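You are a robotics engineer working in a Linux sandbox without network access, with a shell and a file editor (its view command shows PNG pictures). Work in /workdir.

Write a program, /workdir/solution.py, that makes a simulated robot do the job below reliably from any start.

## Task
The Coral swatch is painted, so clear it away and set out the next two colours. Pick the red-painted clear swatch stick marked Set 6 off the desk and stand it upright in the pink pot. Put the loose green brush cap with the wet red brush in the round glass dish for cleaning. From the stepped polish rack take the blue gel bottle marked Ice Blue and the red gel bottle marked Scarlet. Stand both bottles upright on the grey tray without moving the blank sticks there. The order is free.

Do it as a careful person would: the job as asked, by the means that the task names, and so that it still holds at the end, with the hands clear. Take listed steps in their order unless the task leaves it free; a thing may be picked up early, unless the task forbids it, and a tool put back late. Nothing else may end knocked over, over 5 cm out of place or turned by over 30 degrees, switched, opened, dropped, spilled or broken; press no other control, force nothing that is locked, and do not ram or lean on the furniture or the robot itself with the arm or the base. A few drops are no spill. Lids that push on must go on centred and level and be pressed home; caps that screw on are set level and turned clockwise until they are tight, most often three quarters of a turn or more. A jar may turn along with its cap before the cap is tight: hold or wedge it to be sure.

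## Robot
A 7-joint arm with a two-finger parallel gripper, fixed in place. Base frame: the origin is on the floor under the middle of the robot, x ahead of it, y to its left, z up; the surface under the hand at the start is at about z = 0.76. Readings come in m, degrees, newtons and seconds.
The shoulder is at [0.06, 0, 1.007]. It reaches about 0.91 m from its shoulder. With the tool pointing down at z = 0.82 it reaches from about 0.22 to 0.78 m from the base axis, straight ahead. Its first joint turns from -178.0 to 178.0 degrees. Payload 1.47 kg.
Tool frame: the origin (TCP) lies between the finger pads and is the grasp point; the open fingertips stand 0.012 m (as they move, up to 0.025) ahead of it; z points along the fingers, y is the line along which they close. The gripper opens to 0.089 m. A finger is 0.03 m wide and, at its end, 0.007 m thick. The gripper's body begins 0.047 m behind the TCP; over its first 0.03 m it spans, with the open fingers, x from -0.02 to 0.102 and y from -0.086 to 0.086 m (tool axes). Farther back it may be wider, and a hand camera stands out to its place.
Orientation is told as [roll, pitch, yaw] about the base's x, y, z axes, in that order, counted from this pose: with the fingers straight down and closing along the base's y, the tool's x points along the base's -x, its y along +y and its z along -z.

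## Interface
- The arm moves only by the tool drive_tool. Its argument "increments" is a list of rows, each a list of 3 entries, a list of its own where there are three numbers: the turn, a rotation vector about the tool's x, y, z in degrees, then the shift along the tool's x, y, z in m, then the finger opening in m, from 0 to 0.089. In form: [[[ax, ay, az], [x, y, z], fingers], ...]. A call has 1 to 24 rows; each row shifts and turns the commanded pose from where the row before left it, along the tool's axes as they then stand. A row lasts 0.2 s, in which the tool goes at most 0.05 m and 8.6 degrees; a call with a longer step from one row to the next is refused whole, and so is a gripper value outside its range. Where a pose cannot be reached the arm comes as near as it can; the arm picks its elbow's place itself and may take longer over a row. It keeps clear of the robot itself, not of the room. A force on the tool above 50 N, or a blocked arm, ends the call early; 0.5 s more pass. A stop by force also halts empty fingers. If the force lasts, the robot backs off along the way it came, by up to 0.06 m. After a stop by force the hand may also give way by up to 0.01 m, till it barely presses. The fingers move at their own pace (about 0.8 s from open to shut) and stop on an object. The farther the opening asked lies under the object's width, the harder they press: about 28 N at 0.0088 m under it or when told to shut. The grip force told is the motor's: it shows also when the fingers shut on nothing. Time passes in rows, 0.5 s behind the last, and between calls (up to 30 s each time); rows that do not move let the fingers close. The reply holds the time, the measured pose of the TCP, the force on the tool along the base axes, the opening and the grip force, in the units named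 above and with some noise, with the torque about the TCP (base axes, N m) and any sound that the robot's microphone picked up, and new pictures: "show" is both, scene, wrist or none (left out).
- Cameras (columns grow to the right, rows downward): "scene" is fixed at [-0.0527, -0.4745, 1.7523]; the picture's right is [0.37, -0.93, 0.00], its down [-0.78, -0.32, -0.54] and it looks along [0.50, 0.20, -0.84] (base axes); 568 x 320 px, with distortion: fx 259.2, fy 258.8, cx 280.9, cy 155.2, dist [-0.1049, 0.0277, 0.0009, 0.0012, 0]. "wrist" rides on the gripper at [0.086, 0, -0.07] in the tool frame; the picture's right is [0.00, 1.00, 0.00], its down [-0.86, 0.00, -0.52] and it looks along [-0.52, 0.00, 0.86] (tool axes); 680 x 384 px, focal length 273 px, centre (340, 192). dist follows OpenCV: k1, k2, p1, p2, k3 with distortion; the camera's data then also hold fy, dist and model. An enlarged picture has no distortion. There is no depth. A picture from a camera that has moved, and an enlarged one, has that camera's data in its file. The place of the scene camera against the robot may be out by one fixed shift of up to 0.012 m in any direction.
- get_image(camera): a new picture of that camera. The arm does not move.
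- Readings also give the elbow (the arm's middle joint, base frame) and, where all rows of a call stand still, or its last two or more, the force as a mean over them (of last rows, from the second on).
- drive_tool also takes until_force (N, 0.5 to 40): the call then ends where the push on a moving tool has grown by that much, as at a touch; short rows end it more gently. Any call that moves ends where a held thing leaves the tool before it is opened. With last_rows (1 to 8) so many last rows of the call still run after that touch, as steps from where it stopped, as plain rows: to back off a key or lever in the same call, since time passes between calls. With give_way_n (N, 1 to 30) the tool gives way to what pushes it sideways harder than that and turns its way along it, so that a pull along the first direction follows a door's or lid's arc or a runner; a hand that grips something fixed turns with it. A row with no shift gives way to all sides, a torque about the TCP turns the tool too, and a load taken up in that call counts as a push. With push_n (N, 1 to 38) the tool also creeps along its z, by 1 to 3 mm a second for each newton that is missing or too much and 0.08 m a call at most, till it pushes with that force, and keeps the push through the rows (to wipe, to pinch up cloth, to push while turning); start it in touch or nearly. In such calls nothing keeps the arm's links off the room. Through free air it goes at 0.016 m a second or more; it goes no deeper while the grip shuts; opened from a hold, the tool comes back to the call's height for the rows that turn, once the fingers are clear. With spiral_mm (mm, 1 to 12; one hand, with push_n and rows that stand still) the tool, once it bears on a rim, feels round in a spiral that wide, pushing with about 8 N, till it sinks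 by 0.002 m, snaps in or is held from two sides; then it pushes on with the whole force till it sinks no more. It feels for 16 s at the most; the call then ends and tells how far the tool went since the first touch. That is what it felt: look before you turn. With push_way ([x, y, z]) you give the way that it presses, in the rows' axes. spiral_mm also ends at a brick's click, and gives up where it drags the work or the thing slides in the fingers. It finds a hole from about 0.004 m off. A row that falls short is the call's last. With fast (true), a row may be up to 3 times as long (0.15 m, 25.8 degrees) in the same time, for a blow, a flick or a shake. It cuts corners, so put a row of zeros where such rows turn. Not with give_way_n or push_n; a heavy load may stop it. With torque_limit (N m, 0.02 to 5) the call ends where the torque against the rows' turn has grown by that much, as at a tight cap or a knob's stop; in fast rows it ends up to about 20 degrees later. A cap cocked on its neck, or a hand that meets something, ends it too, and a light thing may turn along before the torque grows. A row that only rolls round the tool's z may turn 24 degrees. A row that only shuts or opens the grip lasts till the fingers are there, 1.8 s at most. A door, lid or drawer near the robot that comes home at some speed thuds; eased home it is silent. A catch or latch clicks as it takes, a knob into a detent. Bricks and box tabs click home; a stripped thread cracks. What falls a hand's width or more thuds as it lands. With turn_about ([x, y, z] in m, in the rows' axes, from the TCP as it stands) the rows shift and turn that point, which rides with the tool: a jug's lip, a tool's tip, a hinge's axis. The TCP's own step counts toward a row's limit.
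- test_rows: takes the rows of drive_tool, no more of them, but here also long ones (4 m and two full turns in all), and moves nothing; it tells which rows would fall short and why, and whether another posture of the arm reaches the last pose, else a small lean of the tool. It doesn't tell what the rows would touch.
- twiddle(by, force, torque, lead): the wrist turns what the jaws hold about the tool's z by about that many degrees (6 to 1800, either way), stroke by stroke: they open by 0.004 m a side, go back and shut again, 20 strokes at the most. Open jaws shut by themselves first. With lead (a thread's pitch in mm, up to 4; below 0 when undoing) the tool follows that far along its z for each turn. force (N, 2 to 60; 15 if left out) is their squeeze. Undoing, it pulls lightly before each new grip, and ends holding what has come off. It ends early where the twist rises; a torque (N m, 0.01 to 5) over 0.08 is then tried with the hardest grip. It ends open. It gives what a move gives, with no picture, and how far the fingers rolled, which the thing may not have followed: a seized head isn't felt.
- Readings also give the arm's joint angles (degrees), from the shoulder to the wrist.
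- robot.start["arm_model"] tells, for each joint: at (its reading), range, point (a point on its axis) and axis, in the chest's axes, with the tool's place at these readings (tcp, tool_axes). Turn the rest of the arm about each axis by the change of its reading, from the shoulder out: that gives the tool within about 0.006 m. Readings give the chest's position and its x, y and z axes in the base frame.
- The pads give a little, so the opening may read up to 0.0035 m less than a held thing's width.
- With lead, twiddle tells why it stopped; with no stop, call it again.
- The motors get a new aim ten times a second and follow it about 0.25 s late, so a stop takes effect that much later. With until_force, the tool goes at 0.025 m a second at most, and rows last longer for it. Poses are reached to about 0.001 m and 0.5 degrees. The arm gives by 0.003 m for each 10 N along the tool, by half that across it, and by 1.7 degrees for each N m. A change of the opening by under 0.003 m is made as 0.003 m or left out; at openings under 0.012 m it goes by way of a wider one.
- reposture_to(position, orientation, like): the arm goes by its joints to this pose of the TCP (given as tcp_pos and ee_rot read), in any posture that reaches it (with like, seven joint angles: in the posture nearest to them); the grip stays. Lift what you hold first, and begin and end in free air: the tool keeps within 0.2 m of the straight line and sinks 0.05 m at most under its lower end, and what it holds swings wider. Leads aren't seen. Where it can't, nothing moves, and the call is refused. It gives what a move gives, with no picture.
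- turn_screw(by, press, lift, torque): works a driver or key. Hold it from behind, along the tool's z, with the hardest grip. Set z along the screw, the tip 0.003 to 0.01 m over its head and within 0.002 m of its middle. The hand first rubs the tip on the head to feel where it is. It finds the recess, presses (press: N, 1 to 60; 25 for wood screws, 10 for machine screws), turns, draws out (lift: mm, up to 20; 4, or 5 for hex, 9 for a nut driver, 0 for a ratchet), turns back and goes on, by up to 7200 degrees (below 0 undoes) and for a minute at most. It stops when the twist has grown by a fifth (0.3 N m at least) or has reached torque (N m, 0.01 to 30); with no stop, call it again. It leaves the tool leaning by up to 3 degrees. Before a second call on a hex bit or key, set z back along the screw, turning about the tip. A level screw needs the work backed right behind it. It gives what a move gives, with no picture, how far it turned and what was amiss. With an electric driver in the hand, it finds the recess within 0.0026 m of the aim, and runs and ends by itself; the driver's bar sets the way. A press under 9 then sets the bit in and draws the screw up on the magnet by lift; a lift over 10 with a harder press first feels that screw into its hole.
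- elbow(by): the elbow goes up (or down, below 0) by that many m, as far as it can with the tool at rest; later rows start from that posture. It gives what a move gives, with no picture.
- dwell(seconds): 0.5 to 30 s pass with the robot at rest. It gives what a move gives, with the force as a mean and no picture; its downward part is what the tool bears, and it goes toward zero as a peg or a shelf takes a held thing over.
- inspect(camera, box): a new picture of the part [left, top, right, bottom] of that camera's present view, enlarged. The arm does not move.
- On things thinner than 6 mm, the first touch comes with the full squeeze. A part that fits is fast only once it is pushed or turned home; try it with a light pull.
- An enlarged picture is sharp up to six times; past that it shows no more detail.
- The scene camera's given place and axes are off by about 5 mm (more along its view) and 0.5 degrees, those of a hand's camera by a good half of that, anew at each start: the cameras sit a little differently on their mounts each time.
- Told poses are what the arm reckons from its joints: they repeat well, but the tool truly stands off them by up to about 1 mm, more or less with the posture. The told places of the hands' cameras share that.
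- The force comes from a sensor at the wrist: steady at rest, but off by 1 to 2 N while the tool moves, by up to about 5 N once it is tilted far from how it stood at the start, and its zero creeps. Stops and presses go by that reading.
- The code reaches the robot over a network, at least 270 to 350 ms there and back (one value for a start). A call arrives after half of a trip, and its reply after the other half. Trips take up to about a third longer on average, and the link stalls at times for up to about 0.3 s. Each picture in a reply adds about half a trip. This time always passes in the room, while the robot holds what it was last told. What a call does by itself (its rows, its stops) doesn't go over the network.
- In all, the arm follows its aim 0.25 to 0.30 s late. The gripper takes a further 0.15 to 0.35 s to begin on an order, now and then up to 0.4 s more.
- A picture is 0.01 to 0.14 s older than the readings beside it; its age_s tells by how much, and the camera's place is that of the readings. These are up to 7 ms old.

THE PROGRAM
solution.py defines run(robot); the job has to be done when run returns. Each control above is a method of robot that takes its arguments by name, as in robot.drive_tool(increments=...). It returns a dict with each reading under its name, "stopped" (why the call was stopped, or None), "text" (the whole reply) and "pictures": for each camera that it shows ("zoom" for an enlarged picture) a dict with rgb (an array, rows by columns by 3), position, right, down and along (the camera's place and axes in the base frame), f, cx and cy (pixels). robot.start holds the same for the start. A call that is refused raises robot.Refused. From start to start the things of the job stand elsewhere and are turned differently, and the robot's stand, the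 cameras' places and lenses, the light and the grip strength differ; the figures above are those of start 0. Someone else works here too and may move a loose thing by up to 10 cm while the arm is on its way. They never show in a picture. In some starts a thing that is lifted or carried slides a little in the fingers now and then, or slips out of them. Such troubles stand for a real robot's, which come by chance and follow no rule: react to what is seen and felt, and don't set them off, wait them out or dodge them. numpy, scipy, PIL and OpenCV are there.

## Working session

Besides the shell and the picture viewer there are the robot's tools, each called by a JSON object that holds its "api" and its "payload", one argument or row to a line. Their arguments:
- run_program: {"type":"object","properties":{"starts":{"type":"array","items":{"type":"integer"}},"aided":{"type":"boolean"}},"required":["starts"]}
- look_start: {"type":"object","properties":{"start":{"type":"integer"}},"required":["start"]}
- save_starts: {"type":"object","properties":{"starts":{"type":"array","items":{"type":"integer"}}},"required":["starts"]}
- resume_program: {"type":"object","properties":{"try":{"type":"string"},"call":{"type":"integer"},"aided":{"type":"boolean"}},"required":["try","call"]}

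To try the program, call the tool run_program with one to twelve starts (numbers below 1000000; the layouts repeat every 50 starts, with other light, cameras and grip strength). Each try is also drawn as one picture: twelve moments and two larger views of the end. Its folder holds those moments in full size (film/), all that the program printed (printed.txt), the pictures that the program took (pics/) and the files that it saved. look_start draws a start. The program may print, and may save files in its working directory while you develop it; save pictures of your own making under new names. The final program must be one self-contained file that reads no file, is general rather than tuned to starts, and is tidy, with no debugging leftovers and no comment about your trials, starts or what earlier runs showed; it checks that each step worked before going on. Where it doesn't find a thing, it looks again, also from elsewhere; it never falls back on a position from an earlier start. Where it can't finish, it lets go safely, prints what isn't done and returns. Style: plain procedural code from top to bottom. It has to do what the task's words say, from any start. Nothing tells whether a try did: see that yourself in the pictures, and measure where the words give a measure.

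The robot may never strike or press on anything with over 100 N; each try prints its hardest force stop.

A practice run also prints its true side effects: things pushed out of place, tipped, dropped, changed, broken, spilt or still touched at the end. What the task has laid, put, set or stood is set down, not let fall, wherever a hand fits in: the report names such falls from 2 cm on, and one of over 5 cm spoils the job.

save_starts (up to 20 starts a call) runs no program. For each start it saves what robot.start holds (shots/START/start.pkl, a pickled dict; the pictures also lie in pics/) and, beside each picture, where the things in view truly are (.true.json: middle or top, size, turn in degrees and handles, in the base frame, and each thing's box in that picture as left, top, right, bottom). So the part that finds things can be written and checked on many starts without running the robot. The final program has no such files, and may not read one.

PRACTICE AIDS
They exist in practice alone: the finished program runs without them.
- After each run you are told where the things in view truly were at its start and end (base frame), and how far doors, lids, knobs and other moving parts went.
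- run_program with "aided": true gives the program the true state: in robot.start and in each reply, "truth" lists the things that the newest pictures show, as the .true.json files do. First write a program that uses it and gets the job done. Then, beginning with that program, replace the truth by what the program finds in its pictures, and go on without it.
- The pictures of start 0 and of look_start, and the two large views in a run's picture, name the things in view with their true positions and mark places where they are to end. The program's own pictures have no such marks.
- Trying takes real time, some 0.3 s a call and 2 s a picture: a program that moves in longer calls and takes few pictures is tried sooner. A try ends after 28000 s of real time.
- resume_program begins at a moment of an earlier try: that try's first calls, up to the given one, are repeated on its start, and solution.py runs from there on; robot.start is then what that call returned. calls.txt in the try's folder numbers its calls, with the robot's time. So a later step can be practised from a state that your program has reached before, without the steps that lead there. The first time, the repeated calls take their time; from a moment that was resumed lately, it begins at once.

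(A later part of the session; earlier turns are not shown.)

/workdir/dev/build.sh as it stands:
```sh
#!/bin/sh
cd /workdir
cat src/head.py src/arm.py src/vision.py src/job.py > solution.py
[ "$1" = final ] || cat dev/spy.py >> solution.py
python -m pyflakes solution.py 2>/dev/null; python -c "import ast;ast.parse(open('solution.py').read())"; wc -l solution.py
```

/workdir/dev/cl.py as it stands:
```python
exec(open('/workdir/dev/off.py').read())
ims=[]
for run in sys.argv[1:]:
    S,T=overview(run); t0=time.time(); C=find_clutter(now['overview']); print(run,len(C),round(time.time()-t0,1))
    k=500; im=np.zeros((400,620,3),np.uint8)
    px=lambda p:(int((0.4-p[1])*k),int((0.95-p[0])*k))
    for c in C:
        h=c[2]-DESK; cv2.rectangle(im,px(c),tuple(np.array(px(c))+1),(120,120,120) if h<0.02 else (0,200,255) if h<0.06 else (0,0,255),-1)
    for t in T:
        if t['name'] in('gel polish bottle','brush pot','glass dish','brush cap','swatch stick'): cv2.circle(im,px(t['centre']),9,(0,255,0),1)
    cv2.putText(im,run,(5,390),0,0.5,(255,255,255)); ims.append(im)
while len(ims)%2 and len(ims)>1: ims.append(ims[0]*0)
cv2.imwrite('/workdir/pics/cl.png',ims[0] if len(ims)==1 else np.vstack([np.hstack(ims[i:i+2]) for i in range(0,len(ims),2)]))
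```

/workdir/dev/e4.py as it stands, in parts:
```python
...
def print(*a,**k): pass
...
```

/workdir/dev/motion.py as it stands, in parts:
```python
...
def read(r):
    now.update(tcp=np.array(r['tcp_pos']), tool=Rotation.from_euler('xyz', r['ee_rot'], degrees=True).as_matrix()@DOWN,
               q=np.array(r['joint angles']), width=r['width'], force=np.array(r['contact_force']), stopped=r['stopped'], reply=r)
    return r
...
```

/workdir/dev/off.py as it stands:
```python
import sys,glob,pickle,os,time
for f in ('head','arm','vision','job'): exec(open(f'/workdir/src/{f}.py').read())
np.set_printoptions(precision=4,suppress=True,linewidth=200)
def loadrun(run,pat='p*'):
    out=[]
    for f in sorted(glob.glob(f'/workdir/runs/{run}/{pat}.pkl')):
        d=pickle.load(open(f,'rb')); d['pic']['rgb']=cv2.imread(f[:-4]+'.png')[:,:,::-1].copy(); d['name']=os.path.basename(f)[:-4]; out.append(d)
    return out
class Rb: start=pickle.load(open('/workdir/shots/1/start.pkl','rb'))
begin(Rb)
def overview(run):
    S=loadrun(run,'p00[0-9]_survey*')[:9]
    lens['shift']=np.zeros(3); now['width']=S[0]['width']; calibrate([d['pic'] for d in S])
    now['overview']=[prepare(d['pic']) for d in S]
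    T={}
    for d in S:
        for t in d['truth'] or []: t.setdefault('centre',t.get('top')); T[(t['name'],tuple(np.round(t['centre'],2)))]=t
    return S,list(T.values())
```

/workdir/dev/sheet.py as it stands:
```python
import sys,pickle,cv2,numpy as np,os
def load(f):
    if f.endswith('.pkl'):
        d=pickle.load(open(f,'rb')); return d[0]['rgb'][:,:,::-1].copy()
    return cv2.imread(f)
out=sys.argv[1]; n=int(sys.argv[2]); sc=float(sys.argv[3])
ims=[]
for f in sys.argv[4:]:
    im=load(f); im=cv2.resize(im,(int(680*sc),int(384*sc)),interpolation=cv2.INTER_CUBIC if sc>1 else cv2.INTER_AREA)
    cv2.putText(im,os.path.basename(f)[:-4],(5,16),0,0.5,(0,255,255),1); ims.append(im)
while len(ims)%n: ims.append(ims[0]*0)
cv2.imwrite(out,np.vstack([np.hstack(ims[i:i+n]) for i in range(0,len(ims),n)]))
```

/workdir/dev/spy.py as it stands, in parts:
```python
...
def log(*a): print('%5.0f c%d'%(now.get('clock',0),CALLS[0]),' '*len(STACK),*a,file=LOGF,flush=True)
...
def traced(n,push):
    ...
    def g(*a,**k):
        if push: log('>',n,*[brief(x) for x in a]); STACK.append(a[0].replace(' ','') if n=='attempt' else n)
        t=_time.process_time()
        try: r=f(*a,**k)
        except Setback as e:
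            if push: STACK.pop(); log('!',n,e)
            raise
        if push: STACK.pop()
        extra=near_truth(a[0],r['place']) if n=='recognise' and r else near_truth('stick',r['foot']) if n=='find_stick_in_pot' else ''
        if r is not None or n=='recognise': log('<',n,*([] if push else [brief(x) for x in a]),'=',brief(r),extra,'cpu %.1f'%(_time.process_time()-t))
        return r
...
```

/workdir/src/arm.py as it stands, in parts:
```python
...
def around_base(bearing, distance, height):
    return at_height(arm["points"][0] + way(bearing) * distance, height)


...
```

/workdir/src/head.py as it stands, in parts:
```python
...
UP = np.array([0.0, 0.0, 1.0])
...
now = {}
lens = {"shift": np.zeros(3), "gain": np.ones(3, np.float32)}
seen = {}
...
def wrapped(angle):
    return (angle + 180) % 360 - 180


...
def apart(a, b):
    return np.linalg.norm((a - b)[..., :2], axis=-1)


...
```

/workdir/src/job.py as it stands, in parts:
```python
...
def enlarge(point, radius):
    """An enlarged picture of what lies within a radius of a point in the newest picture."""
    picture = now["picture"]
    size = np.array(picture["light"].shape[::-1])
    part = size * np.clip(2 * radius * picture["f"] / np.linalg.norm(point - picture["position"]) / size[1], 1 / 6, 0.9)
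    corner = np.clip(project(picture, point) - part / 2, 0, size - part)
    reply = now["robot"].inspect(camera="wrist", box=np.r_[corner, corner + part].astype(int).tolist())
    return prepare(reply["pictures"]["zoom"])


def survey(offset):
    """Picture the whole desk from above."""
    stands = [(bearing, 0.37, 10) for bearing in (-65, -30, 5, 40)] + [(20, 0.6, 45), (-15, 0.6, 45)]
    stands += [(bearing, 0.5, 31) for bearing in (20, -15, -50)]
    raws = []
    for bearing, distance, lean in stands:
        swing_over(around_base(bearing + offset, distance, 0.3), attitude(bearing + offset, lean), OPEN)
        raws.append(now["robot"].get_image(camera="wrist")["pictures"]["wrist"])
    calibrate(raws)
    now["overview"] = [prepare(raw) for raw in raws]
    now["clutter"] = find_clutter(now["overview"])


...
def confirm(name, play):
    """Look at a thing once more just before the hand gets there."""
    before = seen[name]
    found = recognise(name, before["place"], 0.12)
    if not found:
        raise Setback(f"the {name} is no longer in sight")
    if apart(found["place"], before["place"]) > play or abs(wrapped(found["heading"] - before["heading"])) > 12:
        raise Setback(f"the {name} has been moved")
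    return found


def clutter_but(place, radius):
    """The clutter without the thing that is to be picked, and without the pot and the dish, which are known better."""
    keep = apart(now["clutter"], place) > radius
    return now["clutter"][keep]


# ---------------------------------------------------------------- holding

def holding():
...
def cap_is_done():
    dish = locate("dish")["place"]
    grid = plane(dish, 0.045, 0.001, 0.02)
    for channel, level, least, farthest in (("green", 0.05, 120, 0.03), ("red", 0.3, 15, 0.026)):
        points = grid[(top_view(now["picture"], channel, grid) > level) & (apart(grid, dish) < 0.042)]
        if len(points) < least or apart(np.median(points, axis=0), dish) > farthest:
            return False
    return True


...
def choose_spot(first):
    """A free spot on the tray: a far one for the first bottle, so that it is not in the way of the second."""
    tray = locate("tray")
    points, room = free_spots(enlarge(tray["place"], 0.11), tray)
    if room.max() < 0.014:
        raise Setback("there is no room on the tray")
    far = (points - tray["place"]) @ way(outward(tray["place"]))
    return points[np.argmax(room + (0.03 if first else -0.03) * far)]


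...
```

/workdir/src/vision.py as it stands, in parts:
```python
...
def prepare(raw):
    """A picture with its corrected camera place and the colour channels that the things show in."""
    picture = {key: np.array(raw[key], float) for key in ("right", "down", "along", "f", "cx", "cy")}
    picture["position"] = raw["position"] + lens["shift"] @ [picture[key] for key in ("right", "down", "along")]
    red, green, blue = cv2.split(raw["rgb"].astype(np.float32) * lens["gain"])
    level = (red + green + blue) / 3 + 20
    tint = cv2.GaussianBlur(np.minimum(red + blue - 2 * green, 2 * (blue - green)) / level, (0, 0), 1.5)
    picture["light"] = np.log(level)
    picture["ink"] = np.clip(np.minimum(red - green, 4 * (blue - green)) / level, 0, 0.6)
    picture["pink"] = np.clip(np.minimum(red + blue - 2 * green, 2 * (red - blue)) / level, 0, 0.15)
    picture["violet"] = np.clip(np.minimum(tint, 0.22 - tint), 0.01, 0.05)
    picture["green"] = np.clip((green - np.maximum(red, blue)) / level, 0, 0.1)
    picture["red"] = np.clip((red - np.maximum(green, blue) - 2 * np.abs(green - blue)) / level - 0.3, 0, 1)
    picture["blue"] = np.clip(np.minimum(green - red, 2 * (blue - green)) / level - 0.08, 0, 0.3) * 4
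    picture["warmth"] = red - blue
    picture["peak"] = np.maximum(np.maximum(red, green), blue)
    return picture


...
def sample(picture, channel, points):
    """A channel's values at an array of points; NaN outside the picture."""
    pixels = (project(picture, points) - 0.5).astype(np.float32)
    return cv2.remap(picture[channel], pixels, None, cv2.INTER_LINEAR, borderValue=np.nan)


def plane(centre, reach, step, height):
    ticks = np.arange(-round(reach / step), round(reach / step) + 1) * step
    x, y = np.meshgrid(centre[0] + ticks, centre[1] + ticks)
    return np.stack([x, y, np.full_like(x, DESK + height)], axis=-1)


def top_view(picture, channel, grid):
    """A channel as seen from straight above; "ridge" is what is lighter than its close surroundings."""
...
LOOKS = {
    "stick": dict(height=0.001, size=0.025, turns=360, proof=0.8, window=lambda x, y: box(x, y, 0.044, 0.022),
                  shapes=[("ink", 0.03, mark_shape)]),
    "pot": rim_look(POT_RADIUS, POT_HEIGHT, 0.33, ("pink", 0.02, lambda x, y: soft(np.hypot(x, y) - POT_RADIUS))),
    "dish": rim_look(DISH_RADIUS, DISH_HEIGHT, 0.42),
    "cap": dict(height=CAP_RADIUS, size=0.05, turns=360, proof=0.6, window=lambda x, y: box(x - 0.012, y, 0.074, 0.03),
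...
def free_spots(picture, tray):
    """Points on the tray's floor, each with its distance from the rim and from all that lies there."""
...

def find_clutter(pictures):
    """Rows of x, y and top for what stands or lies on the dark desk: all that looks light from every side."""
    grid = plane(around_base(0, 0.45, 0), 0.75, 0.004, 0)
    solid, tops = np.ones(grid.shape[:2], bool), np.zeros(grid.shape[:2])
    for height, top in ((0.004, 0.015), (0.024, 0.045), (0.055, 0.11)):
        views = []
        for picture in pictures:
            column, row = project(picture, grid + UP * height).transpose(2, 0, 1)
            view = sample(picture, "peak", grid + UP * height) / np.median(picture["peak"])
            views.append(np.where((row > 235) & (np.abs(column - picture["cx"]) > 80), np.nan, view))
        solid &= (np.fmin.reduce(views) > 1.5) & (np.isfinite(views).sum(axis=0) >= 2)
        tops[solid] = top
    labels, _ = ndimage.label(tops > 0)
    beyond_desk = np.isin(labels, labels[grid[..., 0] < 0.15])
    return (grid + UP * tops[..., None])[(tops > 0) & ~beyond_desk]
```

View /workdir/pics/s.png

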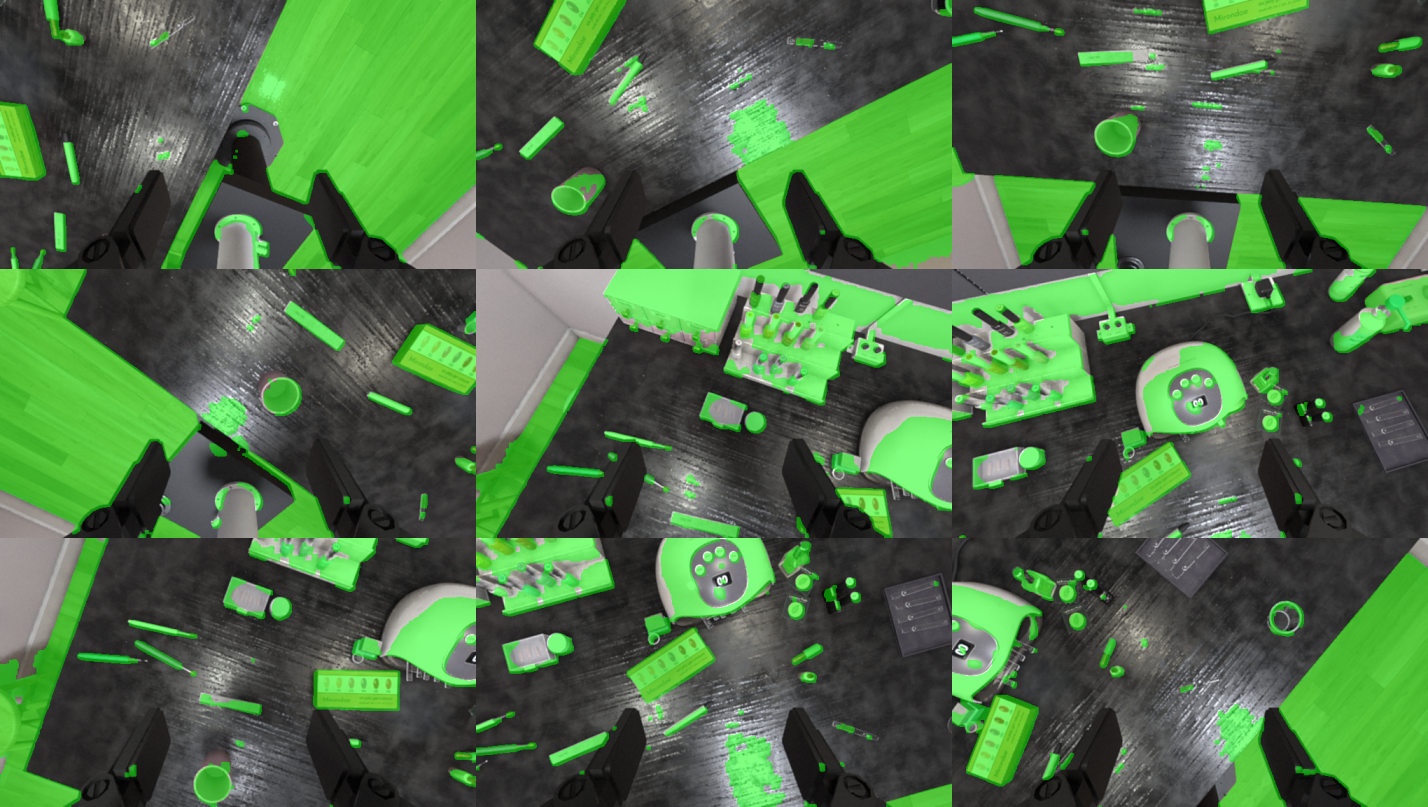

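```bash
cd /workdir && python - <<'E'
v=open('src/vision.py').read()
i=v.index('def find_clutter')
v=v[:i]+'''def silhouettes(picture):
    """1 where a picture shows something coloured or light on the dark desk, 0 on the desk and NaN near the fingers."""
    colours = cv2.GaussianBlur(picture["colours"], (0, 0), 0.8)
    peak = colours.max(axis=2)
    desk = cv2.medianBlur(np.clip(peak, 0, 255).astype(np.uint8), 51).astype(np.float32)
    broad = cv2.morphologyEx(peak, cv2.MORPH_OPEN, np.ones((4, 4)))
    mask = ((np.ptp(colours, axis=2) > 0.14 * (peak + 25)) | (broad > np.minimum(1.35 * desk + 12, 200))).astype(np.float32)
    for operation, size in ((cv2.MORPH_OPEN, 2), (cv2.MORPH_CLOSE, 7), (cv2.MORPH_DILATE, 3)):
        mask = cv2.morphologyEx(mask, operation, np.ones((size, size)))
    rows, columns = np.indices(mask.shape)
    mask[(rows > 235) & (np.abs(columns - picture["cx"]) > 80)] = np.nan
    return mask


def find_clutter(pictures):
    """Rows of x, y and top for what stands or lies on the desk: the space that every picture shows as filled."""
    masks = [dict(picture, solid=silhouettes(picture)) for picture in pictures]
    grid = plane(around_base(0, 0.45, 0), 0.75, 0.004, 0)
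    solid, tops = np.ones(grid.shape[:2], bool), np.zeros(grid.shape[:2])
    for height, top in ((0.004, 0.015), (0.02, 0.03), (0.033, 0.045), (0.055, 0.11)):
        views = np.array([sample(mask, "solid", grid + UP * height) for mask in masks])
        solid &= ((views > 0.5).sum(axis=0) >= 2) & ~(views <= 0.5).any(axis=0)
        tops[solid] = top
    labels, _ = ndimage.label(tops > 0)
    beyond_desk = np.isin(labels, labels[grid[..., 0] < 0.15])
    return (grid + UP * tops[..., None])[(tops > 0) & ~beyond_desk]


'''
v=v.replace('''    red, green, blue = cv2.split(raw["rgb"].astype(np.float32) * lens["gain"])
''','''    picture["colours"] = raw["rgb"].astype(np.float32) * lens["gain"]
    red, green, blue = cv2.split(picture["colours"])
''').replace('''    picture["peak"] = np.maximum(np.maximum(red, green), blue)
''','')
open('src/vision.py','w').write(v)
c=open('dev/cl.py').read()
c=c.replace("(120,120,120) if h<0.02 else (0,200,255)","(120,120,120) if h<0.02 else (255,160,0) if h<0.035 else (0,200,255)")
open('dev/cl.py','w').write(c)
j=open('src/job.py').read()
j=j.replace("""    stands = [(bearing, 0.37, 10) for bearing in (-65, -30, 5, 40)] + [(20, 0.6, 45), (-15, 0.6, 45)]
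    stands += [(bearing, 0.5, 31) for bearing in (20, -15, -50)]
""","""    stands = [(bearing, 0.38, 15) for bearing in (-50, -20, 10, 40)] + [(20, 0.6, 45), (-10, 0.6, 45)]
    stands += [(bearing, 0.52, 31) for bearing in (15, -15, -40, -62)]
""")
open('src/job.py','w').write(j)
E
sed -i 's/\[:9\]/[:10]/' dev/off.py; python dev/cl.py 020_start59
```

```text
020_start59 7734 0.4
```

View /workdir/pics/cl.png

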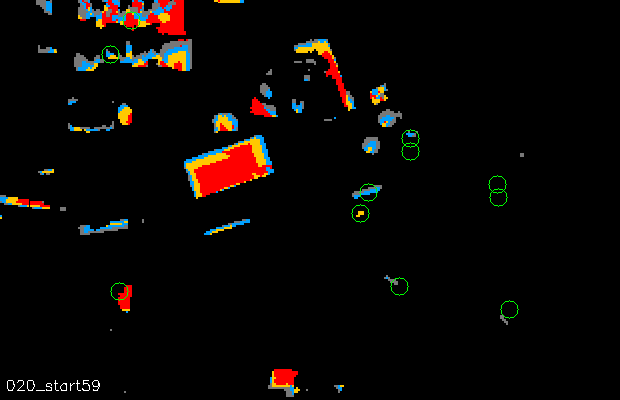

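```bash
cd /workdir && python - <<'E'
v=open('src/vision.py').read()
v=v.replace("""(broad > np.minimum(1.35 * desk + 12, 200))).astype""","""(broad > 1.35 * desk + 12)).astype""")
v=v.replace("""    solid, tops = np.ones(grid.shape[:2], bool), np.zeros(grid.shape[:2])
    for height, top in ((0.004, 0.015), (0.02, 0.03), (0.033, 0.045), (0.055, 0.11)):
        views = np.array([sample(mask, "solid", grid + UP * height) for mask in masks])
        solid &= ((views > 0.5).sum(axis=0) >= 2) & ~(views <= 0.5).any(axis=0)
        tops[solid] = top
""","""    tops = np.zeros(grid.shape[:2])
    for height, top in ((0.004, 0.015), (0.02, 0.03), (0.033, 0.045), (0.06, 0.075)):
        views = np.array([sample(mask, "solid", grid + UP * height) for mask in masks])
        tops[((views > 0.5).sum(axis=0) >= 3) & ~(views <= 0.5).any(axis=0)] = top
    tops = ndimage.maximum_filter(tops, 3)
""")
open('src/vision.py','w').write(v)
j=open('src/job.py').read()
j=j.replace("""    keep = apart(now["clutter"], place) > radius
    return now["clutter"][keep]
""","""    keep = apart(now["clutter"], place) > radius
    for name in ("pot", "dish"):
        if name in seen:
            keep &= apart(now["clutter"], seen[name]["place"]) > 0.05
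    return now["clutter"][keep]
""")
open('src/job.py','w').write(j)
E
python dev/cl.py 020_start59; dev/build.sh
```

```text
020_start59 4722 0.5
1044 solution.py
```

{"api": "run_program", "payload": {
  "starts": [51],
  "aided": true
}}

```text
start 51: the program crashed; ended at 390 s after 248 calls; force stops 0; side effects: none; picture: runs/021_start51/film.png
truly, at the start (base frame, m): swatch stick middle [0.25, -0.305, 0.762], turned -113.0 degrees; brush pot middle [0.312, 0.091, 0.798], turned -99.0 degrees; gel polish bottle middle [0.84, 0.179, 0.785], turned -121.0 degrees; swatch tray top [0.58, -0.595, 0.763], turned -90.0 degrees; gel polish bottle middle [0.908, 0.138, 0.817], turned -106.0 degrees; brush cap middle [0.566, -0.336, 0.768], turned 16.0 degrees; glass dish middle [0.338, -0.572, 0.775], turned -35.0 degrees; gel polish bottle middle [0.511, -0.25, 0.78], turned -3.0 degrees
truly, at the end (base frame, m): swatch stick middle [0.292, 0.081, 0.813], turned -150.0 degrees; brush pot middle [0.312, 0.091, 0.798], turned -99.0 degrees; gel polish bottle middle [0.84, 0.179, 0.785], turned -121.0 degrees; swatch tray top [0.58, -0.595, 0.763], turned -90.0 degrees; gel polish bottle middle [0.908, 0.138, 0.817], turned -106.0 degrees; brush cap middle [0.34, -0.575, 0.782], turned 27.0 degrees; glass dish middle [0.338, -0.573, 0.775], turned -35.0 degrees; swatch stick middle [0.555, -0.597, 0.765], turned 86.0 degrees; swatch stick middle [0.582, -0.595, 0.765], turned 91.0 degrees; swatch tray middle [0.58, -0.595, 0.764], turned -90.0 degrees; swatch stick middle [0.609, -0.597, 0.765], turned 88.0 degrees; swatch stick middle [0.636, -0.595, 0.765], turned 93.0 degrees; brush cap middle [0.646, -0.421, 0.794], turned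 -89.0 degrees; brush cap middle [0.673, -0.42, 0.794], turned 3.0 degrees; base coat bottle middle [0.646, -0.421, 0.78], turned -89.0 degrees; top coat bottle middle [0.673, -0.42, 0.78], turned 3.0 degrees
truly, parts that move: gel polish box lid turns from 0 (shut) to 150 (open) degrees: -0 at the start, -0 to -0 on the way, -0 at the end; nail tip case lid turns from 0 (shut) to 115 (open) degrees: -0 at the start, -0 to -0 on the way, -0 at the end; ten second key slides from 0 (shut) to 2 (open) mm: -0 at the start, -0 to -0 on the way, -0 at the end; thirty second key slides from 0 (shut) to 2 (open) mm: -0 at the start, -0 to -0 on the way, -0 at the end; sixty second key slides from 0 (shut) to 2 (open) mm: -0 at the start, -0 to -0 on the way, -0 at the end; low heat key slides from 0 (shut) to 2 (open) mm: -0 at the start, -0 to -0 on the way, -0 at the end; cleanser pump slides from 0 (shut) to 12 (open) mm: -0 at the start, -0 to -0 on the way, -0 at the end
Setback with the cap: the cap is no longer in sight.
Setback with the cap: the cap is no longer in sight.
Setback with the cap: the cap is no longer in sight.
Setback with the cap: the cap is no longer in sight.
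Setback with the cap: the cap is no longer in sight.
t 388.6 pics 60 cpu 34
Traceback (most recent call last):
  File "solution.py", line 1042, in run
    try: _run(Spy(robot))
         ~~~~^^^^^^^^^^^^
  File "solution.py", line 986, in run
    undone = [lack for name, lack, action, is_done in steps if not attempt(name, action, is_done)]
                                                                   ~~~~~~~^^^^^^^^^^^^^^^^^^^^^^^
  File "solution.py", line 1028, in g
    try: r=f(*a,**k)
           ~^^^^^^^^
  File "solution.py", line 968, in attempt
    action()
    ~~~~~~^^
  File "solution.py", line 984, in <lambda>
    ("blue", "the Ice Blue bottle is not on the tray", lambda: put_bottle_on_tray("blue"), lambda: bottle_is_done("blue")),
                                                               ~~~~~~~~~~~~~~~~~~^^^^^^^^
  File "solution.py", line 926, in put_bottle_on_tray
    spot = choose_spot(name == BOTTLES[0])
  File "solution.py", line 1028, in g
    try: r=f(*a,**k)
           ~^^^^^^^^
  File "solution.py", line 912, in choose_spot
    tray = locate("tray")
  File "solution.py", line 1028, in g
    try: r=f(*a,**k)
           ~^^^^^^^^
  File "solution.py", line 659, in locate
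    if look_for(name, place):
       ~~~~~~~~^^^^^^^^^^^^^
  File "solution.py", line 639, in look_for
    if recognise(name, near, 0.15):
       ~~~~~~~~~^^^^^^^^^^^^^^^^^^
  File "solution.py", line 1033, in g
    extra=near_truth(a[0],r['place']) if n=='recognise' and r else near_truth('stick',r['foot']) if n=='find_stick_in_pot' else ''
          ~~~~~~~~~~^^^^^^^^^^^^^^^^^
  File "solution.py", line 1021, in near_truth
    t=min(l,key=lambda t:np.linalg.norm(np.array(t['centre'])-p)); return 'TRUE %s yaw %s tilt %s'%(t['centre'],t.get('yaw'),t.get('tilt'))
  File "solution.py", line 1021, in <lambda>
    t=min(l,key=lambda t:np.linalg.norm(np.array(t['centre'])-p)); return 'TRUE %s yaw %s tilt %s'%(t['centre'],t.get('yaw'),t.get('tilt'))
                                                 ~^^^^^^^^^^
KeyError: 'centre'
```

```bash
cd /workdir && sed -i "s/t=min(l,key=lambda t:np.linalg.norm(np.array(t\['centre'\])-p)); return 'TRUE %s yaw %s tilt %s'%(t\['centre'\]/t=min(l,key=lambda t:np.linalg.norm(np.array(t.get('centre',t.get('top')))-p)); return 'TRUE %s yaw %s tilt %s'%(t.get('centre',t.get('top'))/" dev/spy.py && grep -v -E "^ *[0-9]+ c[0-9]+ +(\. |PIC)" runs/021_start51/log.txt | sed 's/  */ /g' | cut -c1-210 | head -120
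```

```text
 0 c0 > survey 0
 41 c30 > locate dish
 41 c30 < find_flat pic dish [ 0.317 -0.3081 0.791 ] 0.34 = {score=0.2822 place=[ 0.1 -0.2127 0.791 ] heading=0} cpu 0.1
 41 c30 < find_flat pic dish [ 0.4361 -0.137 0.791 ] 0.34 = {score=0.3152 place=[0.3248 0.0732 0.791 ] heading=0} cpu 0.1
 41 c30 < find_flat pic dish [0.4537 0.069 0.791 ] 0.34 = {score=0.3205 place=[0.2814 0.0847 0.791 ] heading=0} cpu 0.1
 41 c30 < find_flat pic dish [0.3672 0.2564 0.791 ] 0.34 = {score=0.3232 place=[0.1967 0.2616 0.791 ] heading=0} cpu 0.1
 41 c30 < find_flat pic dish [0.785 0.2643 0.791 ] 0.34 = {score=0.3407 place=[0.5731 0.2997 0.791 ] heading=0} cpu 0.1
 41 c30 < find_flat pic dish [ 0.8199 -0.1346 0.791 ] 0.34 = {score=0.3021 place=[ 0.719 -0.1124 0.791 ] heading=0} cpu 0.1
 41 c30 < find_flat pic dish [0.6565 0.1592 0.791 ] 0.34 = {score=0.3348 place=[0.3309 0.0924 0.791 ] heading=0} cpu 0.1
 41 c30 < find_flat pic dish [ 0.6565 -0.1613 0.791 ] 0.34 = {score=0.2738 place=[0.446 0.0234 0.791 ] heading=0} cpu 0.1
 41 c30 < find_flat pic dish [ 0.5327 -0.3961 0.791 ] 0.34 = {score=0.5225 place=[ 0.3367 -0.5739 0.791 ] heading=0} cpu 0.1
 41 c30 < find_flat pic dish [ 0.35 -0.5447 0.791 ] 0.34 = {score=0.6791 place=[ 0.3361 -0.5733 0.791 ] heading=0} cpu 0.1
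 47 c33 > recognise dish [ 0.3361 -0.5733 0.791 ] 0.15
 47 c34 < find_flat pic dish [ 0.3361 -0.5733 0.791 ] 0.15 = {score=0.7518 place=[ 0.3367 -0.5729 0.791 ] heading=0} cpu 0.1
 47 c35 < find_flat pic dish [ 0.3367 -0.5729 0.791 ] 0.008 = {score=0.6976 place=[ 0.3364 -0.5733 0.791 ] heading=0} cpu 0.1
 47 c35 < recognise = {score=0.6976 place=[ 0.3364 -0.5733 0.791 ] heading=0} TRUE [0.338, -0.572, 0.775] yaw -35.0 tilt 0 cpu 0.2
 47 c35 < locate = {score=0.6976 place=[ 0.3364 -0.5733 0.791 ] heading=0} cpu 0.8
 47 c35 > attempt stick fn fn
 47 c35 > locate pot
 47 c35 < find_flat pic pot [ 0.3207 -0.3124 0.835 ] 0.34 = {score=0.1775 place=[ 0.5767 -0.1134 0.835 ] heading=0} cpu 0.1
 47 c35 < find_flat pic pot [ 0.4416 -0.1391 0.835 ] 0.34 = {score=0.2073 place=[0.3446 0.0507 0.835 ] heading=0} cpu 0.1
 47 c35 < find_flat pic pot [0.4595 0.0698 0.835 ] 0.34 = {score=0.641 place=[0.3119 0.0892 0.835 ] heading=0} cpu 0.1
 47 c35 < find_flat pic pot [0.3717 0.2601 0.835 ] 0.34 = {score=0.6046 place=[0.3129 0.0876 0.835 ] heading=0} cpu 0.1
 47 c35 < find_flat pic pot [0.7679 0.2578 0.835 ] 0.34 = {score=0.1906 place=[0.8436 0.4557 0.835 ] heading=0} cpu 0.1
 47 c35 < find_flat pic pot [ 0.8019 -0.1316 0.835 ] 0.34 = {score=0.2111 place=[ 0.6336 -0.1003 0.835 ] heading=0} cpu 0.1
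 47 c35 < find_flat pic pot [0.65 0.1573 0.835 ] 0.34 = {score=0.2381 place=[0.597 0.0208 0.835 ] heading=0} cpu 0.1
 47 c35 < find_flat pic pot [ 0.6499 -0.1594 0.835 ] 0.34 = {score=0.1972 place=[ 0.6311 -0.1229 0.835 ] heading=0} cpu 0.1
 47 c35 < find_flat pic pot [ 0.5275 -0.392 0.835 ] 0.34 = {score=0.1868 place=[ 0.6006 -0.1141 0.835 ] heading=0} cpu 0.1
 47 c35 < find_flat pic pot [ 0.3468 -0.539 0.835 ] 0.34 = {score=0.1536 place=[ 0.201 -0.3044 0.835 ] heading=0} cpu 0.1
 55 c39 > recognise pot [0.3119 0.0892 0.835 ] 0.15
 55 c40 < find_flat pic pot [0.3119 0.0892 0.835 ] 0.15 = {score=0.7084 place=[0.3128 0.0889 0.835 ] heading=0} cpu 0.1
 55 c41 < find_flat pic pot [0.3128 0.0889 0.835 ] 0.008 = {score=0.7258 place=[0.3122 0.0887 0.835 ] heading=0} cpu 0.1
 55 c41 < recognise = {score=0.7258 place=[0.3122 0.0887 0.835 ] heading=0} TRUE [0.312, 0.091, 0.798] yaw -99.0 tilt 0 cpu 0.2
 55 c41 < locate = {score=0.7258 place=[0.3122 0.0887 0.835 ] heading=0} cpu 1.3
 55 c41 > locate stick
 55 c41 < find_flat pic stick [ 0.3144 -0.3051 0.761 ] 0.34 = {score=0.7455 place=[ 0.2563 -0.2887 0.761 ] heading=67.8} cpu 0.8
 55 c41 < find_flat pic stick [ 0.4324 -0.1356 0.761 ] 0.34 = {score=0.7712 place=[ 0.2561 -0.2897 0.761 ] heading=67.4} cpu 0.8
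 55 c41 < find_flat pic stick [0.4497 0.0684 0.761 ] 0.34 = {score=0.5174 place=[ 0.6285 -0.0509 0.761 ] heading=16.4} cpu 0.8
 55 c41 < find_flat pic stick [0.3642 0.2539 0.761 ] 0.34 = {score=0.5224 place=[0.5418 0.3169 0.761 ] heading=271.4} cpu 0.8
 55 c41 < find_flat pic stick [0.7967 0.2686 0.761 ] 0.34 = {score=0.6326 place=[ 0.7099 -0.0485 0.761 ] heading=5.6} cpu 0.7
 55 c41 < find_flat pic stick [ 0.8321 -0.1367 0.761 ] 0.34 = {score=0.5459 place=[ 0.628 -0.0399 0.761 ] heading=10.3} cpu 0.7
 55 c41 < find_flat pic stick [0.6609 0.1604 0.761 ] 0.34 = {score=0.6114 place=[ 0.6995 -0.162 0.761 ] heading=202.5} cpu 0.7
 55 c41 < find_flat pic stick [ 0.661 -0.1625 0.761 ] 0.34 = {score=0.6113 place=[ 0.5587 -0.3228 0.761 ] heading=282.6} cpu 0.7
 55 c41 < find_flat pic stick [ 0.5362 -0.3989 0.761 ] 0.34 = {score=0.6061 place=[ 0.2563 -0.2879 0.761 ] heading=66.4} cpu 0.7
 55 c41 < find_flat pic stick [ 0.3522 -0.5485 0.761 ] 0.34 = {score=0.7954 place=[ 0.2566 -0.2878 0.761 ] heading=67} cpu 0.8
 68 c44 > recognise stick [ 0.2566 -0.2878 0.761 ] 0.15
 68 c45 < find_flat pic stick [ 0.2566 -0.2878 0.761 ] 0.15 = {score=0.8642 place=[ 0.2571 -0.2883 0.761 ] heading=67.5} cpu 0.5
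 68 c46 < find_flat pic stick [ 0.2571 -0.2883 0.761 ] 0.008 = {score=0.9563 place=[ 0.2571 -0.2882 0.761 ] heading=67.1} cpu 0.1
 68 c46 < recognise = {score=0.9563 place=[ 0.2571 -0.2882 0.761 ] heading=67.1} TRUE [0.25, -0.305, 0.762] yaw -113.0 tilt 0 cpu 0.6
 68 c46 < locate = {score=0.9563 place=[ 0.2571 -0.2882 0.761 ] heading=67.1} cpu 8.3
 68 c46 > pinch 0.066 52
 82 c52 > confirm stick 0.008
 82 c52 > recognise stick [ 0.2571 -0.2882 0.761 ] 0.12
 82 c53 < find_flat pic stick [ 0.2571 -0.2882 0.761 ] 0.12 = {score=0.898 place=[ 0.2583 -0.2865 0.761 ] heading=67.1} cpu 0.6
 82 c54 < find_flat pic stick [ 0.2583 -0.2865 0.761 ] 0.008 = {score=0.959 place=[ 0.2583 -0.2865 0.761 ] heading=67.1} cpu 0.1
 82 c54 < recognise = {score=0.959 place=[ 0.2583 -0.2865 0.761 ] heading=67.1} TRUE [0.25, -0.305, 0.762] yaw -113.0 tilt 0 cpu 0.7
 82 c54 < confirm = {score=0.959 place=[ 0.2583 -0.2865 0.761 ] heading=67.1} cpu 0.7
 92 c59 < pinch = [ 0.2399 -0.3287 0.7871] cpu 0.9
 95 c60 > stand_in_pot [ 0.025 -0. 0.0776] 38
 95 c60 > carry [0.3214 0.0919 0.9427] R[ 19. -33.] 0.1827 (0.33,0.6) True
 125 c66 > confirm pot 0.13
 125 c66 > recognise pot [0.3122 0.0887 0.835 ] 0.12
 125 c67 < find_flat pic pot [0.3122 0.0887 0.835 ] 0.12 = {score=0.5648 place=[0.3109 0.0883 0.835 ] heading=0} cpu 0.1
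 125 c68 < find_flat pic pot [0.3109 0.0883 0.835 ] 0.008 = {score=0.5823 place=[0.3108 0.0887 0.835 ] heading=0} cpu 0.1
 125 c68 < recognise = {score=0.5823 place=[0.3108 0.0887 0.835 ] heading=0} TRUE [0.312, 0.091, 0.798] yaw -99.0 tilt 0 cpu 0.3
 125 c68 < confirm = {score=0.5823 place=[0.3108 0.0887 0.835 ] heading=0} cpu 0.3
 133 c70 > release 0.015 [0.0308 0.0108 0.0503]
 140 c74 > stick_in_pot
 148 c79 > recognise pot [0.3108 0.0887 0.835 ] 0.12
 148 c80 < find_flat pic pot [0.3108 0.0887 0.835 ] 0.12 = {score=0.6187 place=[0.3122 0.0892 0.835 ] heading=0} cpu 0.1
 148 c81 < find_flat pic pot [0.3122 0.0892 0.835 ] 0.008 = {score=0.6577 place=[0.3119 0.0889 0.835 ] heading=0} cpu 0.1
 148 c81 < recognise = {score=0.6577 place=[0.3119 0.0889 0.835 ] heading=0} TRUE [0.312, 0.091, 0.798] yaw -99.0 tilt 0 cpu 0.2
 148 c82 < find_stick_in_pot pic [0.3119 0.0889 0.835 ] = {score=0.8688 heading=211 lean=12.11 foot=[0.3005 0.0835 0.764 ] up=[-0.1798 -0.1081 0.9777]} TRUE [0.292, 0.081, 0.813] yaw -150.0 tilt 79 cpu 1.3
 148 c82 < stick_in_pot = {score=0.8688 heading=211 lean=12.11 foot=[0.3005 0.0835 0.764 ] up=[-0.1798 -0.1081 0.9777]} cpu 1.6
 148 c82 < attempt = True cpu 12.7
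 148 c82 > attempt cap fn fn
 148 c82 > locate dish
 158 c86 > recognise dish [ 0.3364 -0.5733 0.791 ] 0.15
 158 c87 < find_flat pic dish [ 0.3364 -0.5733 0.791 ] 0.15 = {score=0.7403 place=[ 0.3368 -0.5729 0.791 ] heading=0} cpu 0.0
 158 c88 < find_flat pic dish [ 0.3368 -0.5729 0.791 ] 0.008 = {score=0.697 place=[ 0.3364 -0.5733 0.791 ] heading=0} cpu 0.1
 158 c88 < recognise = {score=0.697 place=[ 0.3364 -0.5733 0.791 ] heading=0} TRUE [0.338, -0.572, 0.775] yaw -35.0 tilt 0 cpu 0.1
 158 c88 < locate = {score=0.697 place=[ 0.3364 -0.5733 0.791 ] heading=0} cpu 0.2
 158 c88 > locate cap
 158 c88 < find_flat pic cap [ 0.315 -0.3058 0.768 ] 0.34 = {score=0.181 place=[ 0.4839 -0.2619 0.768 ] heading=17.1} cpu 0.7
 158 c88 < find_flat pic cap [ 0.4333 -0.1359 0.768 ] 0.34 = {score=0.1809 place=[ 0.5412 -0.3445 0.768 ] heading=66.4} cpu 0.7
 158 c88 < find_flat pic cap [0.4506 0.0685 0.768 ] 0.34 = {score=0.1953 place=[ 0.4866 -0.2448 0.768 ] heading=312.5} cpu 0.7
 158 c88 < find_flat pic cap [0.3649 0.2545 0.768 ] 0.34 = {score=0.07426 place=[0.6221 0.0478 0.768 ] heading=223.1} cpu 0.7
 158 c88 < find_flat pic cap [0.794 0.2676 0.768 ] 0.34 = {score=0.2896 place=[1.019 0.1031 0.768 ] heading=150.6} cpu 0.6
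 158 c88 < find_flat pic cap [ 0.8292 -0.1362 0.768 ] 0.34 = {score=0.5012 place=[ 0.571 -0.3569 0.768 ] heading=108.1} cpu 0.6
 158 c88 < find_flat pic cap [0.6599 0.1601 0.768 ] 0.34 = {score=0.1966 place=[ 0.6494 -0.1607 0.768 ] heading=77.9} cpu 0.7
 158 c88 < find_flat pic cap [ 0.6599 -0.1622 0.768 ] 0.34 = {score=0.7962 place=[ 0.5685 -0.3529 0.768 ] heading=103.5} cpu 0.6
 158 c88 < find_flat pic cap [ 0.5354 -0.3983 0.768 ] 0.34 = {score=0.7856 place=[ 0.5677 -0.3506 0.768 ] heading=104.4} cpu 0.6
 158 c88 < find_flat pic cap [ 0.3517 -0.5476 0.768 ] 0.34 = {score=0.737 place=[ 0.5696 -0.3487 0.768 ] heading=108.1} cpu 0.6
 170 c92 > recognise cap [ 0.5685 -0.3529 0.768 ] 0.15
 170 c93 < find_flat pic cap [ 0.5685 -0.3529 0.768 ] 0.15 = {score=0.86 place=[ 0.568 -0.3493 0.768 ] heading=103.9} cpu 0.3
 170 c94 < find_flat pic cap [ 0.568 -0.3493 0.768 ] 0.008 = {score=0.9158 place=[ 0.5692 -0.3494 0.768 ] heading=106.5} cpu 0.2
 170 c94 < recognise = {score=0.9158 place=[ 0.5692 -0.3494 0.768 ] heading=106.5} TRUE [0.566, -0.336, 0.768] yaw 16.0 tilt 90 cpu 0.6
 170 c94 < locate = {score=0.9158 place=[ 0.5692 -0.3494 0.768 ] heading=106.5} cpu 7.2
 182 c100 > confirm cap 0.008
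 182 c100 > recognise cap [ 0.5692 -0.3494 0.768 ] 0.12
 182 c101 < find_flat pic cap [ 0.5692 -0.3494 0.768 ] 0.12 = {score=0.7579 place=[ 0.5687 -0.3468 0.768 ] heading=107.1} cpu 0.5
 182 c102 < find_flat pic cap [ 0.5687 -0.3468 0.768 ] 0.008 = {score=0.8011 place=[ 0.5682 -0.347 0.768 ] heading=106.5} cpu 0.2
 182 c102 < recognise = {score=0.8011 place=[ 0.5682 -0.347 0.768 ] heading=106.5} TRUE [0.566, -0.336, 0.768] yaw 16.0 tilt 90 cpu 0.8
 182 c102 < confirm = {score=0.8011 place=[ 0.5682 -0.347 0.768 ] heading=106.5} cpu 0.8
 190 c105 > carry [ 0.3012 -0.5004 0.9013] R[-64. 38.] 0.14 (0.3,0.62) False
 196 c107 > confirm dish 0.13
 196 c107 > recognise dish [ 0.3364 -0.5733 0.791 ] 0.12
 196 c108 < find_flat pic dish [ 0.3364 -0.5733 0.791 ] 0.12 = {score=0.7045 place=[ 0.3369 -0.5727 0.791 ] heading=0} cpu 0.1
 196 c109 < find_flat pic dish [ 0.3369 -0.5727 0.791 ] 0.008 = {score=0.7221 place=[ 0.3372 -0.5724 0.791 ] heading=0} cpu 0.0
 196 c109 < recognise = {score=0.7221 place=[ 0.3372 -0.5724 0.791 ] heading=0} TRUE [0.338, -0.572, 0.775] yaw -35.0 tilt 0 cpu 0.1
 196 c109 < confirm = {score=0.7221 place=[ 0.3372 -0.5724 0.791 ] heading=0} cpu 0.1
 204 c111 > release 0.022 [-0.0134 0.0277 0.0394]
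 211 c115 > cap_is_done
 211 c115 > locate dish
 218 c120 > recognise dish [ 0.3372 -0.5724 0.791 ] 0.15
 218 c121 < find_flat pic dish [ 0.3372 -0.5724 0.791 ] 0.15 = {score=0.6863 place=[ 0.3367 -0.5732 0.791 ] heading=0} cpu 0.0
 218 c122 < find_flat pic dish [ 0.3367 -0.5732 0.791 ] 0.008 = {score=0.6417 place=[ 0.337 -0.5736 0.791 ] heading=0} cpu 0.0
 218 c122 < recognise = {score=0.6417 place=[ 0.337 -0.5736 0.791 ] heading=0} TRUE [0.338, -0.573, 0.775] yaw -35.0 tilt 0 cpu 0.1
 218 c122 < locate = {score=0.6417 place=[ 0.337 -0.5736 0.791 ] heading=0} cpu 0.1
 218 c122 < cap_is_done = False cpu 0.1
```

```bash
cd /workdir && ls runs/021_start51/*.png | sed 's/.*\///' | sed -n '24,36p' | tr '\n' ' '; python dev/sheet.py pics/s.png 2 1 $(ls runs/021_start51/p*cap_is_done*.png | head -2)
```

```text
p022_stick_stick_in_pot_z.png p023_cap_locate_rec.png p024_cap_locate_rec_z.png p025_cap_locate_rec.png p026_cap_locate_rec_z.png p027_cap_confirm_rec.png p028_cap_confirm_rec_z.png p029_cap_confirm_rec.png p030_cap_confirm_rec_z.png p031_cap_is_done_locate_rec.png p032_cap_is_done_locate_rec_z.png p033_cap_locate_rec.png p034_cap_locate_rec_z.png 
```

View /workdir/pics/s.png

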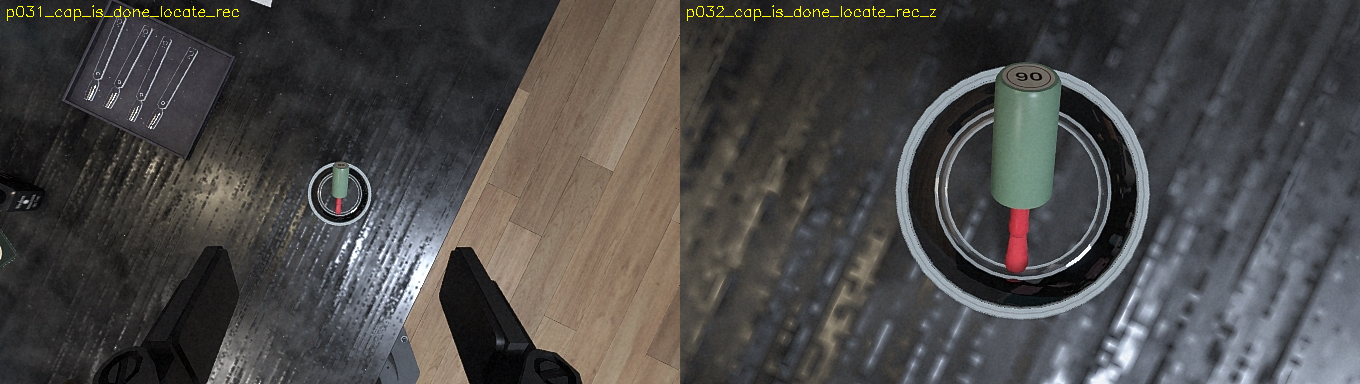

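```bash
cd /workdir && cat > dev/d1.py <<'E'
exec(open('/workdir/dev/off.py').read())
for d in loadrun('021_start51','p03[12]*'):
    lens.update(d['lens']); p=prepare(d['pic']); dish=np.array([0.337,-0.5736,0.791])
    grid = plane(dish, 0.045, 0.001, 0.02)
    for channel, level in (("green", 0.05), ("red", 0.3)):
        v=top_view(p, channel, grid); points = grid[(v > level) & (apart(grid, dish) < 0.042)]
        print(channel,v.max(),len(points),apart(np.median(points,axis=0),dish) if len(points) else None)
    print(lens, p['colours'][250,337],p['colours'][150,345])
E
python dev/d1.py
```

```text
green 0.10000001 552 0.013000000000000012
red 0.33965915 13 0.01044030650891056
{'shift': array([ 0.0005, -0.0024, -0.0014]), 'gain': array([0.9942, 1.0107, 0.9957], dtype=float32)} [ 91.4628  95.0031 104.5452] [35.7898 39.4162 39.8267]
green 0.10000001 535 0.013000000000000012
red 0.5229097 70 0.013285330255586486
{'shift': array([ 0.0005, -0.0024, -0.0014]), 'gain': array([0.9942, 1.0107, 0.9957], dtype=float32)} [211.7563  73.779   86.6231] [110.3519 145.5367 127.4455]
```

```bash
cd /workdir && python - <<'E'
j=open('src/job.py').read()
j=j.replace("""    return prepare(reply["pictures"]["zoom"])
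""","""    now["close-up"] = prepare(reply["pictures"]["zoom"])
    return now["close-up"]
""")
j=j.replace("""(("green", 0.05, 120, 0.03), ("red", 0.3, 15, 0.026)):
        points = grid[(top_view(now["picture"], channel, grid)""","""(("green", 0.05, 120, 0.03), ("red", 0.15, 15, 0.026)):
        points = grid[(top_view(now["close-up"], channel, grid)""")
j=j.replace("""    points, room = free_spots(enlarge(tray["place"], 0.11), tray)""","""    points, room = free_spots(now["close-up"], tray)""")
j=j.replace("""    if apart(found["place"], before["place"]) > play or abs(wrapped(found["heading"] - before["heading"])) > 12:""",
"""    if apart(found["place"], before["place"]) > play or abs(wrapped(found["heading"] - before["heading"])) > 12:""")
open('src/job.py','w').write(j)
s=open('dev/spy.py').read()
s=s.replace("        if r is not None or n=='recognise': log(","        if n=='find_flat' and STACK[-1]=='locate' and r['score']<0.75*LOOKS[a[1]]['proof']: return r\n        if r is not None or n=='recognise': log(")
open('dev/spy.py','w').write(s)
E
cat > dev/lg.sh <<'E'
#!/bin/sh
# compact view of a log: lg.sh RUN [extra grep -v pattern]
grep -v -E "^ *[0-9]+ c[0-9]+ +(\. |PIC|< find_flat|> recognise|< locate|< confirm|> confirm|> locate|> release|> carry${2:+|$2})" /workdir/runs/$1/log.txt | sed 's/  */ /g; s/ cpu [0-9.]*$//; s/score=//; s/place=//; s/heading=/h/' | cut -c1-170
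E
chmod +x dev/lg.sh; dev/build.sh
```

```text
1046 solution.py
```

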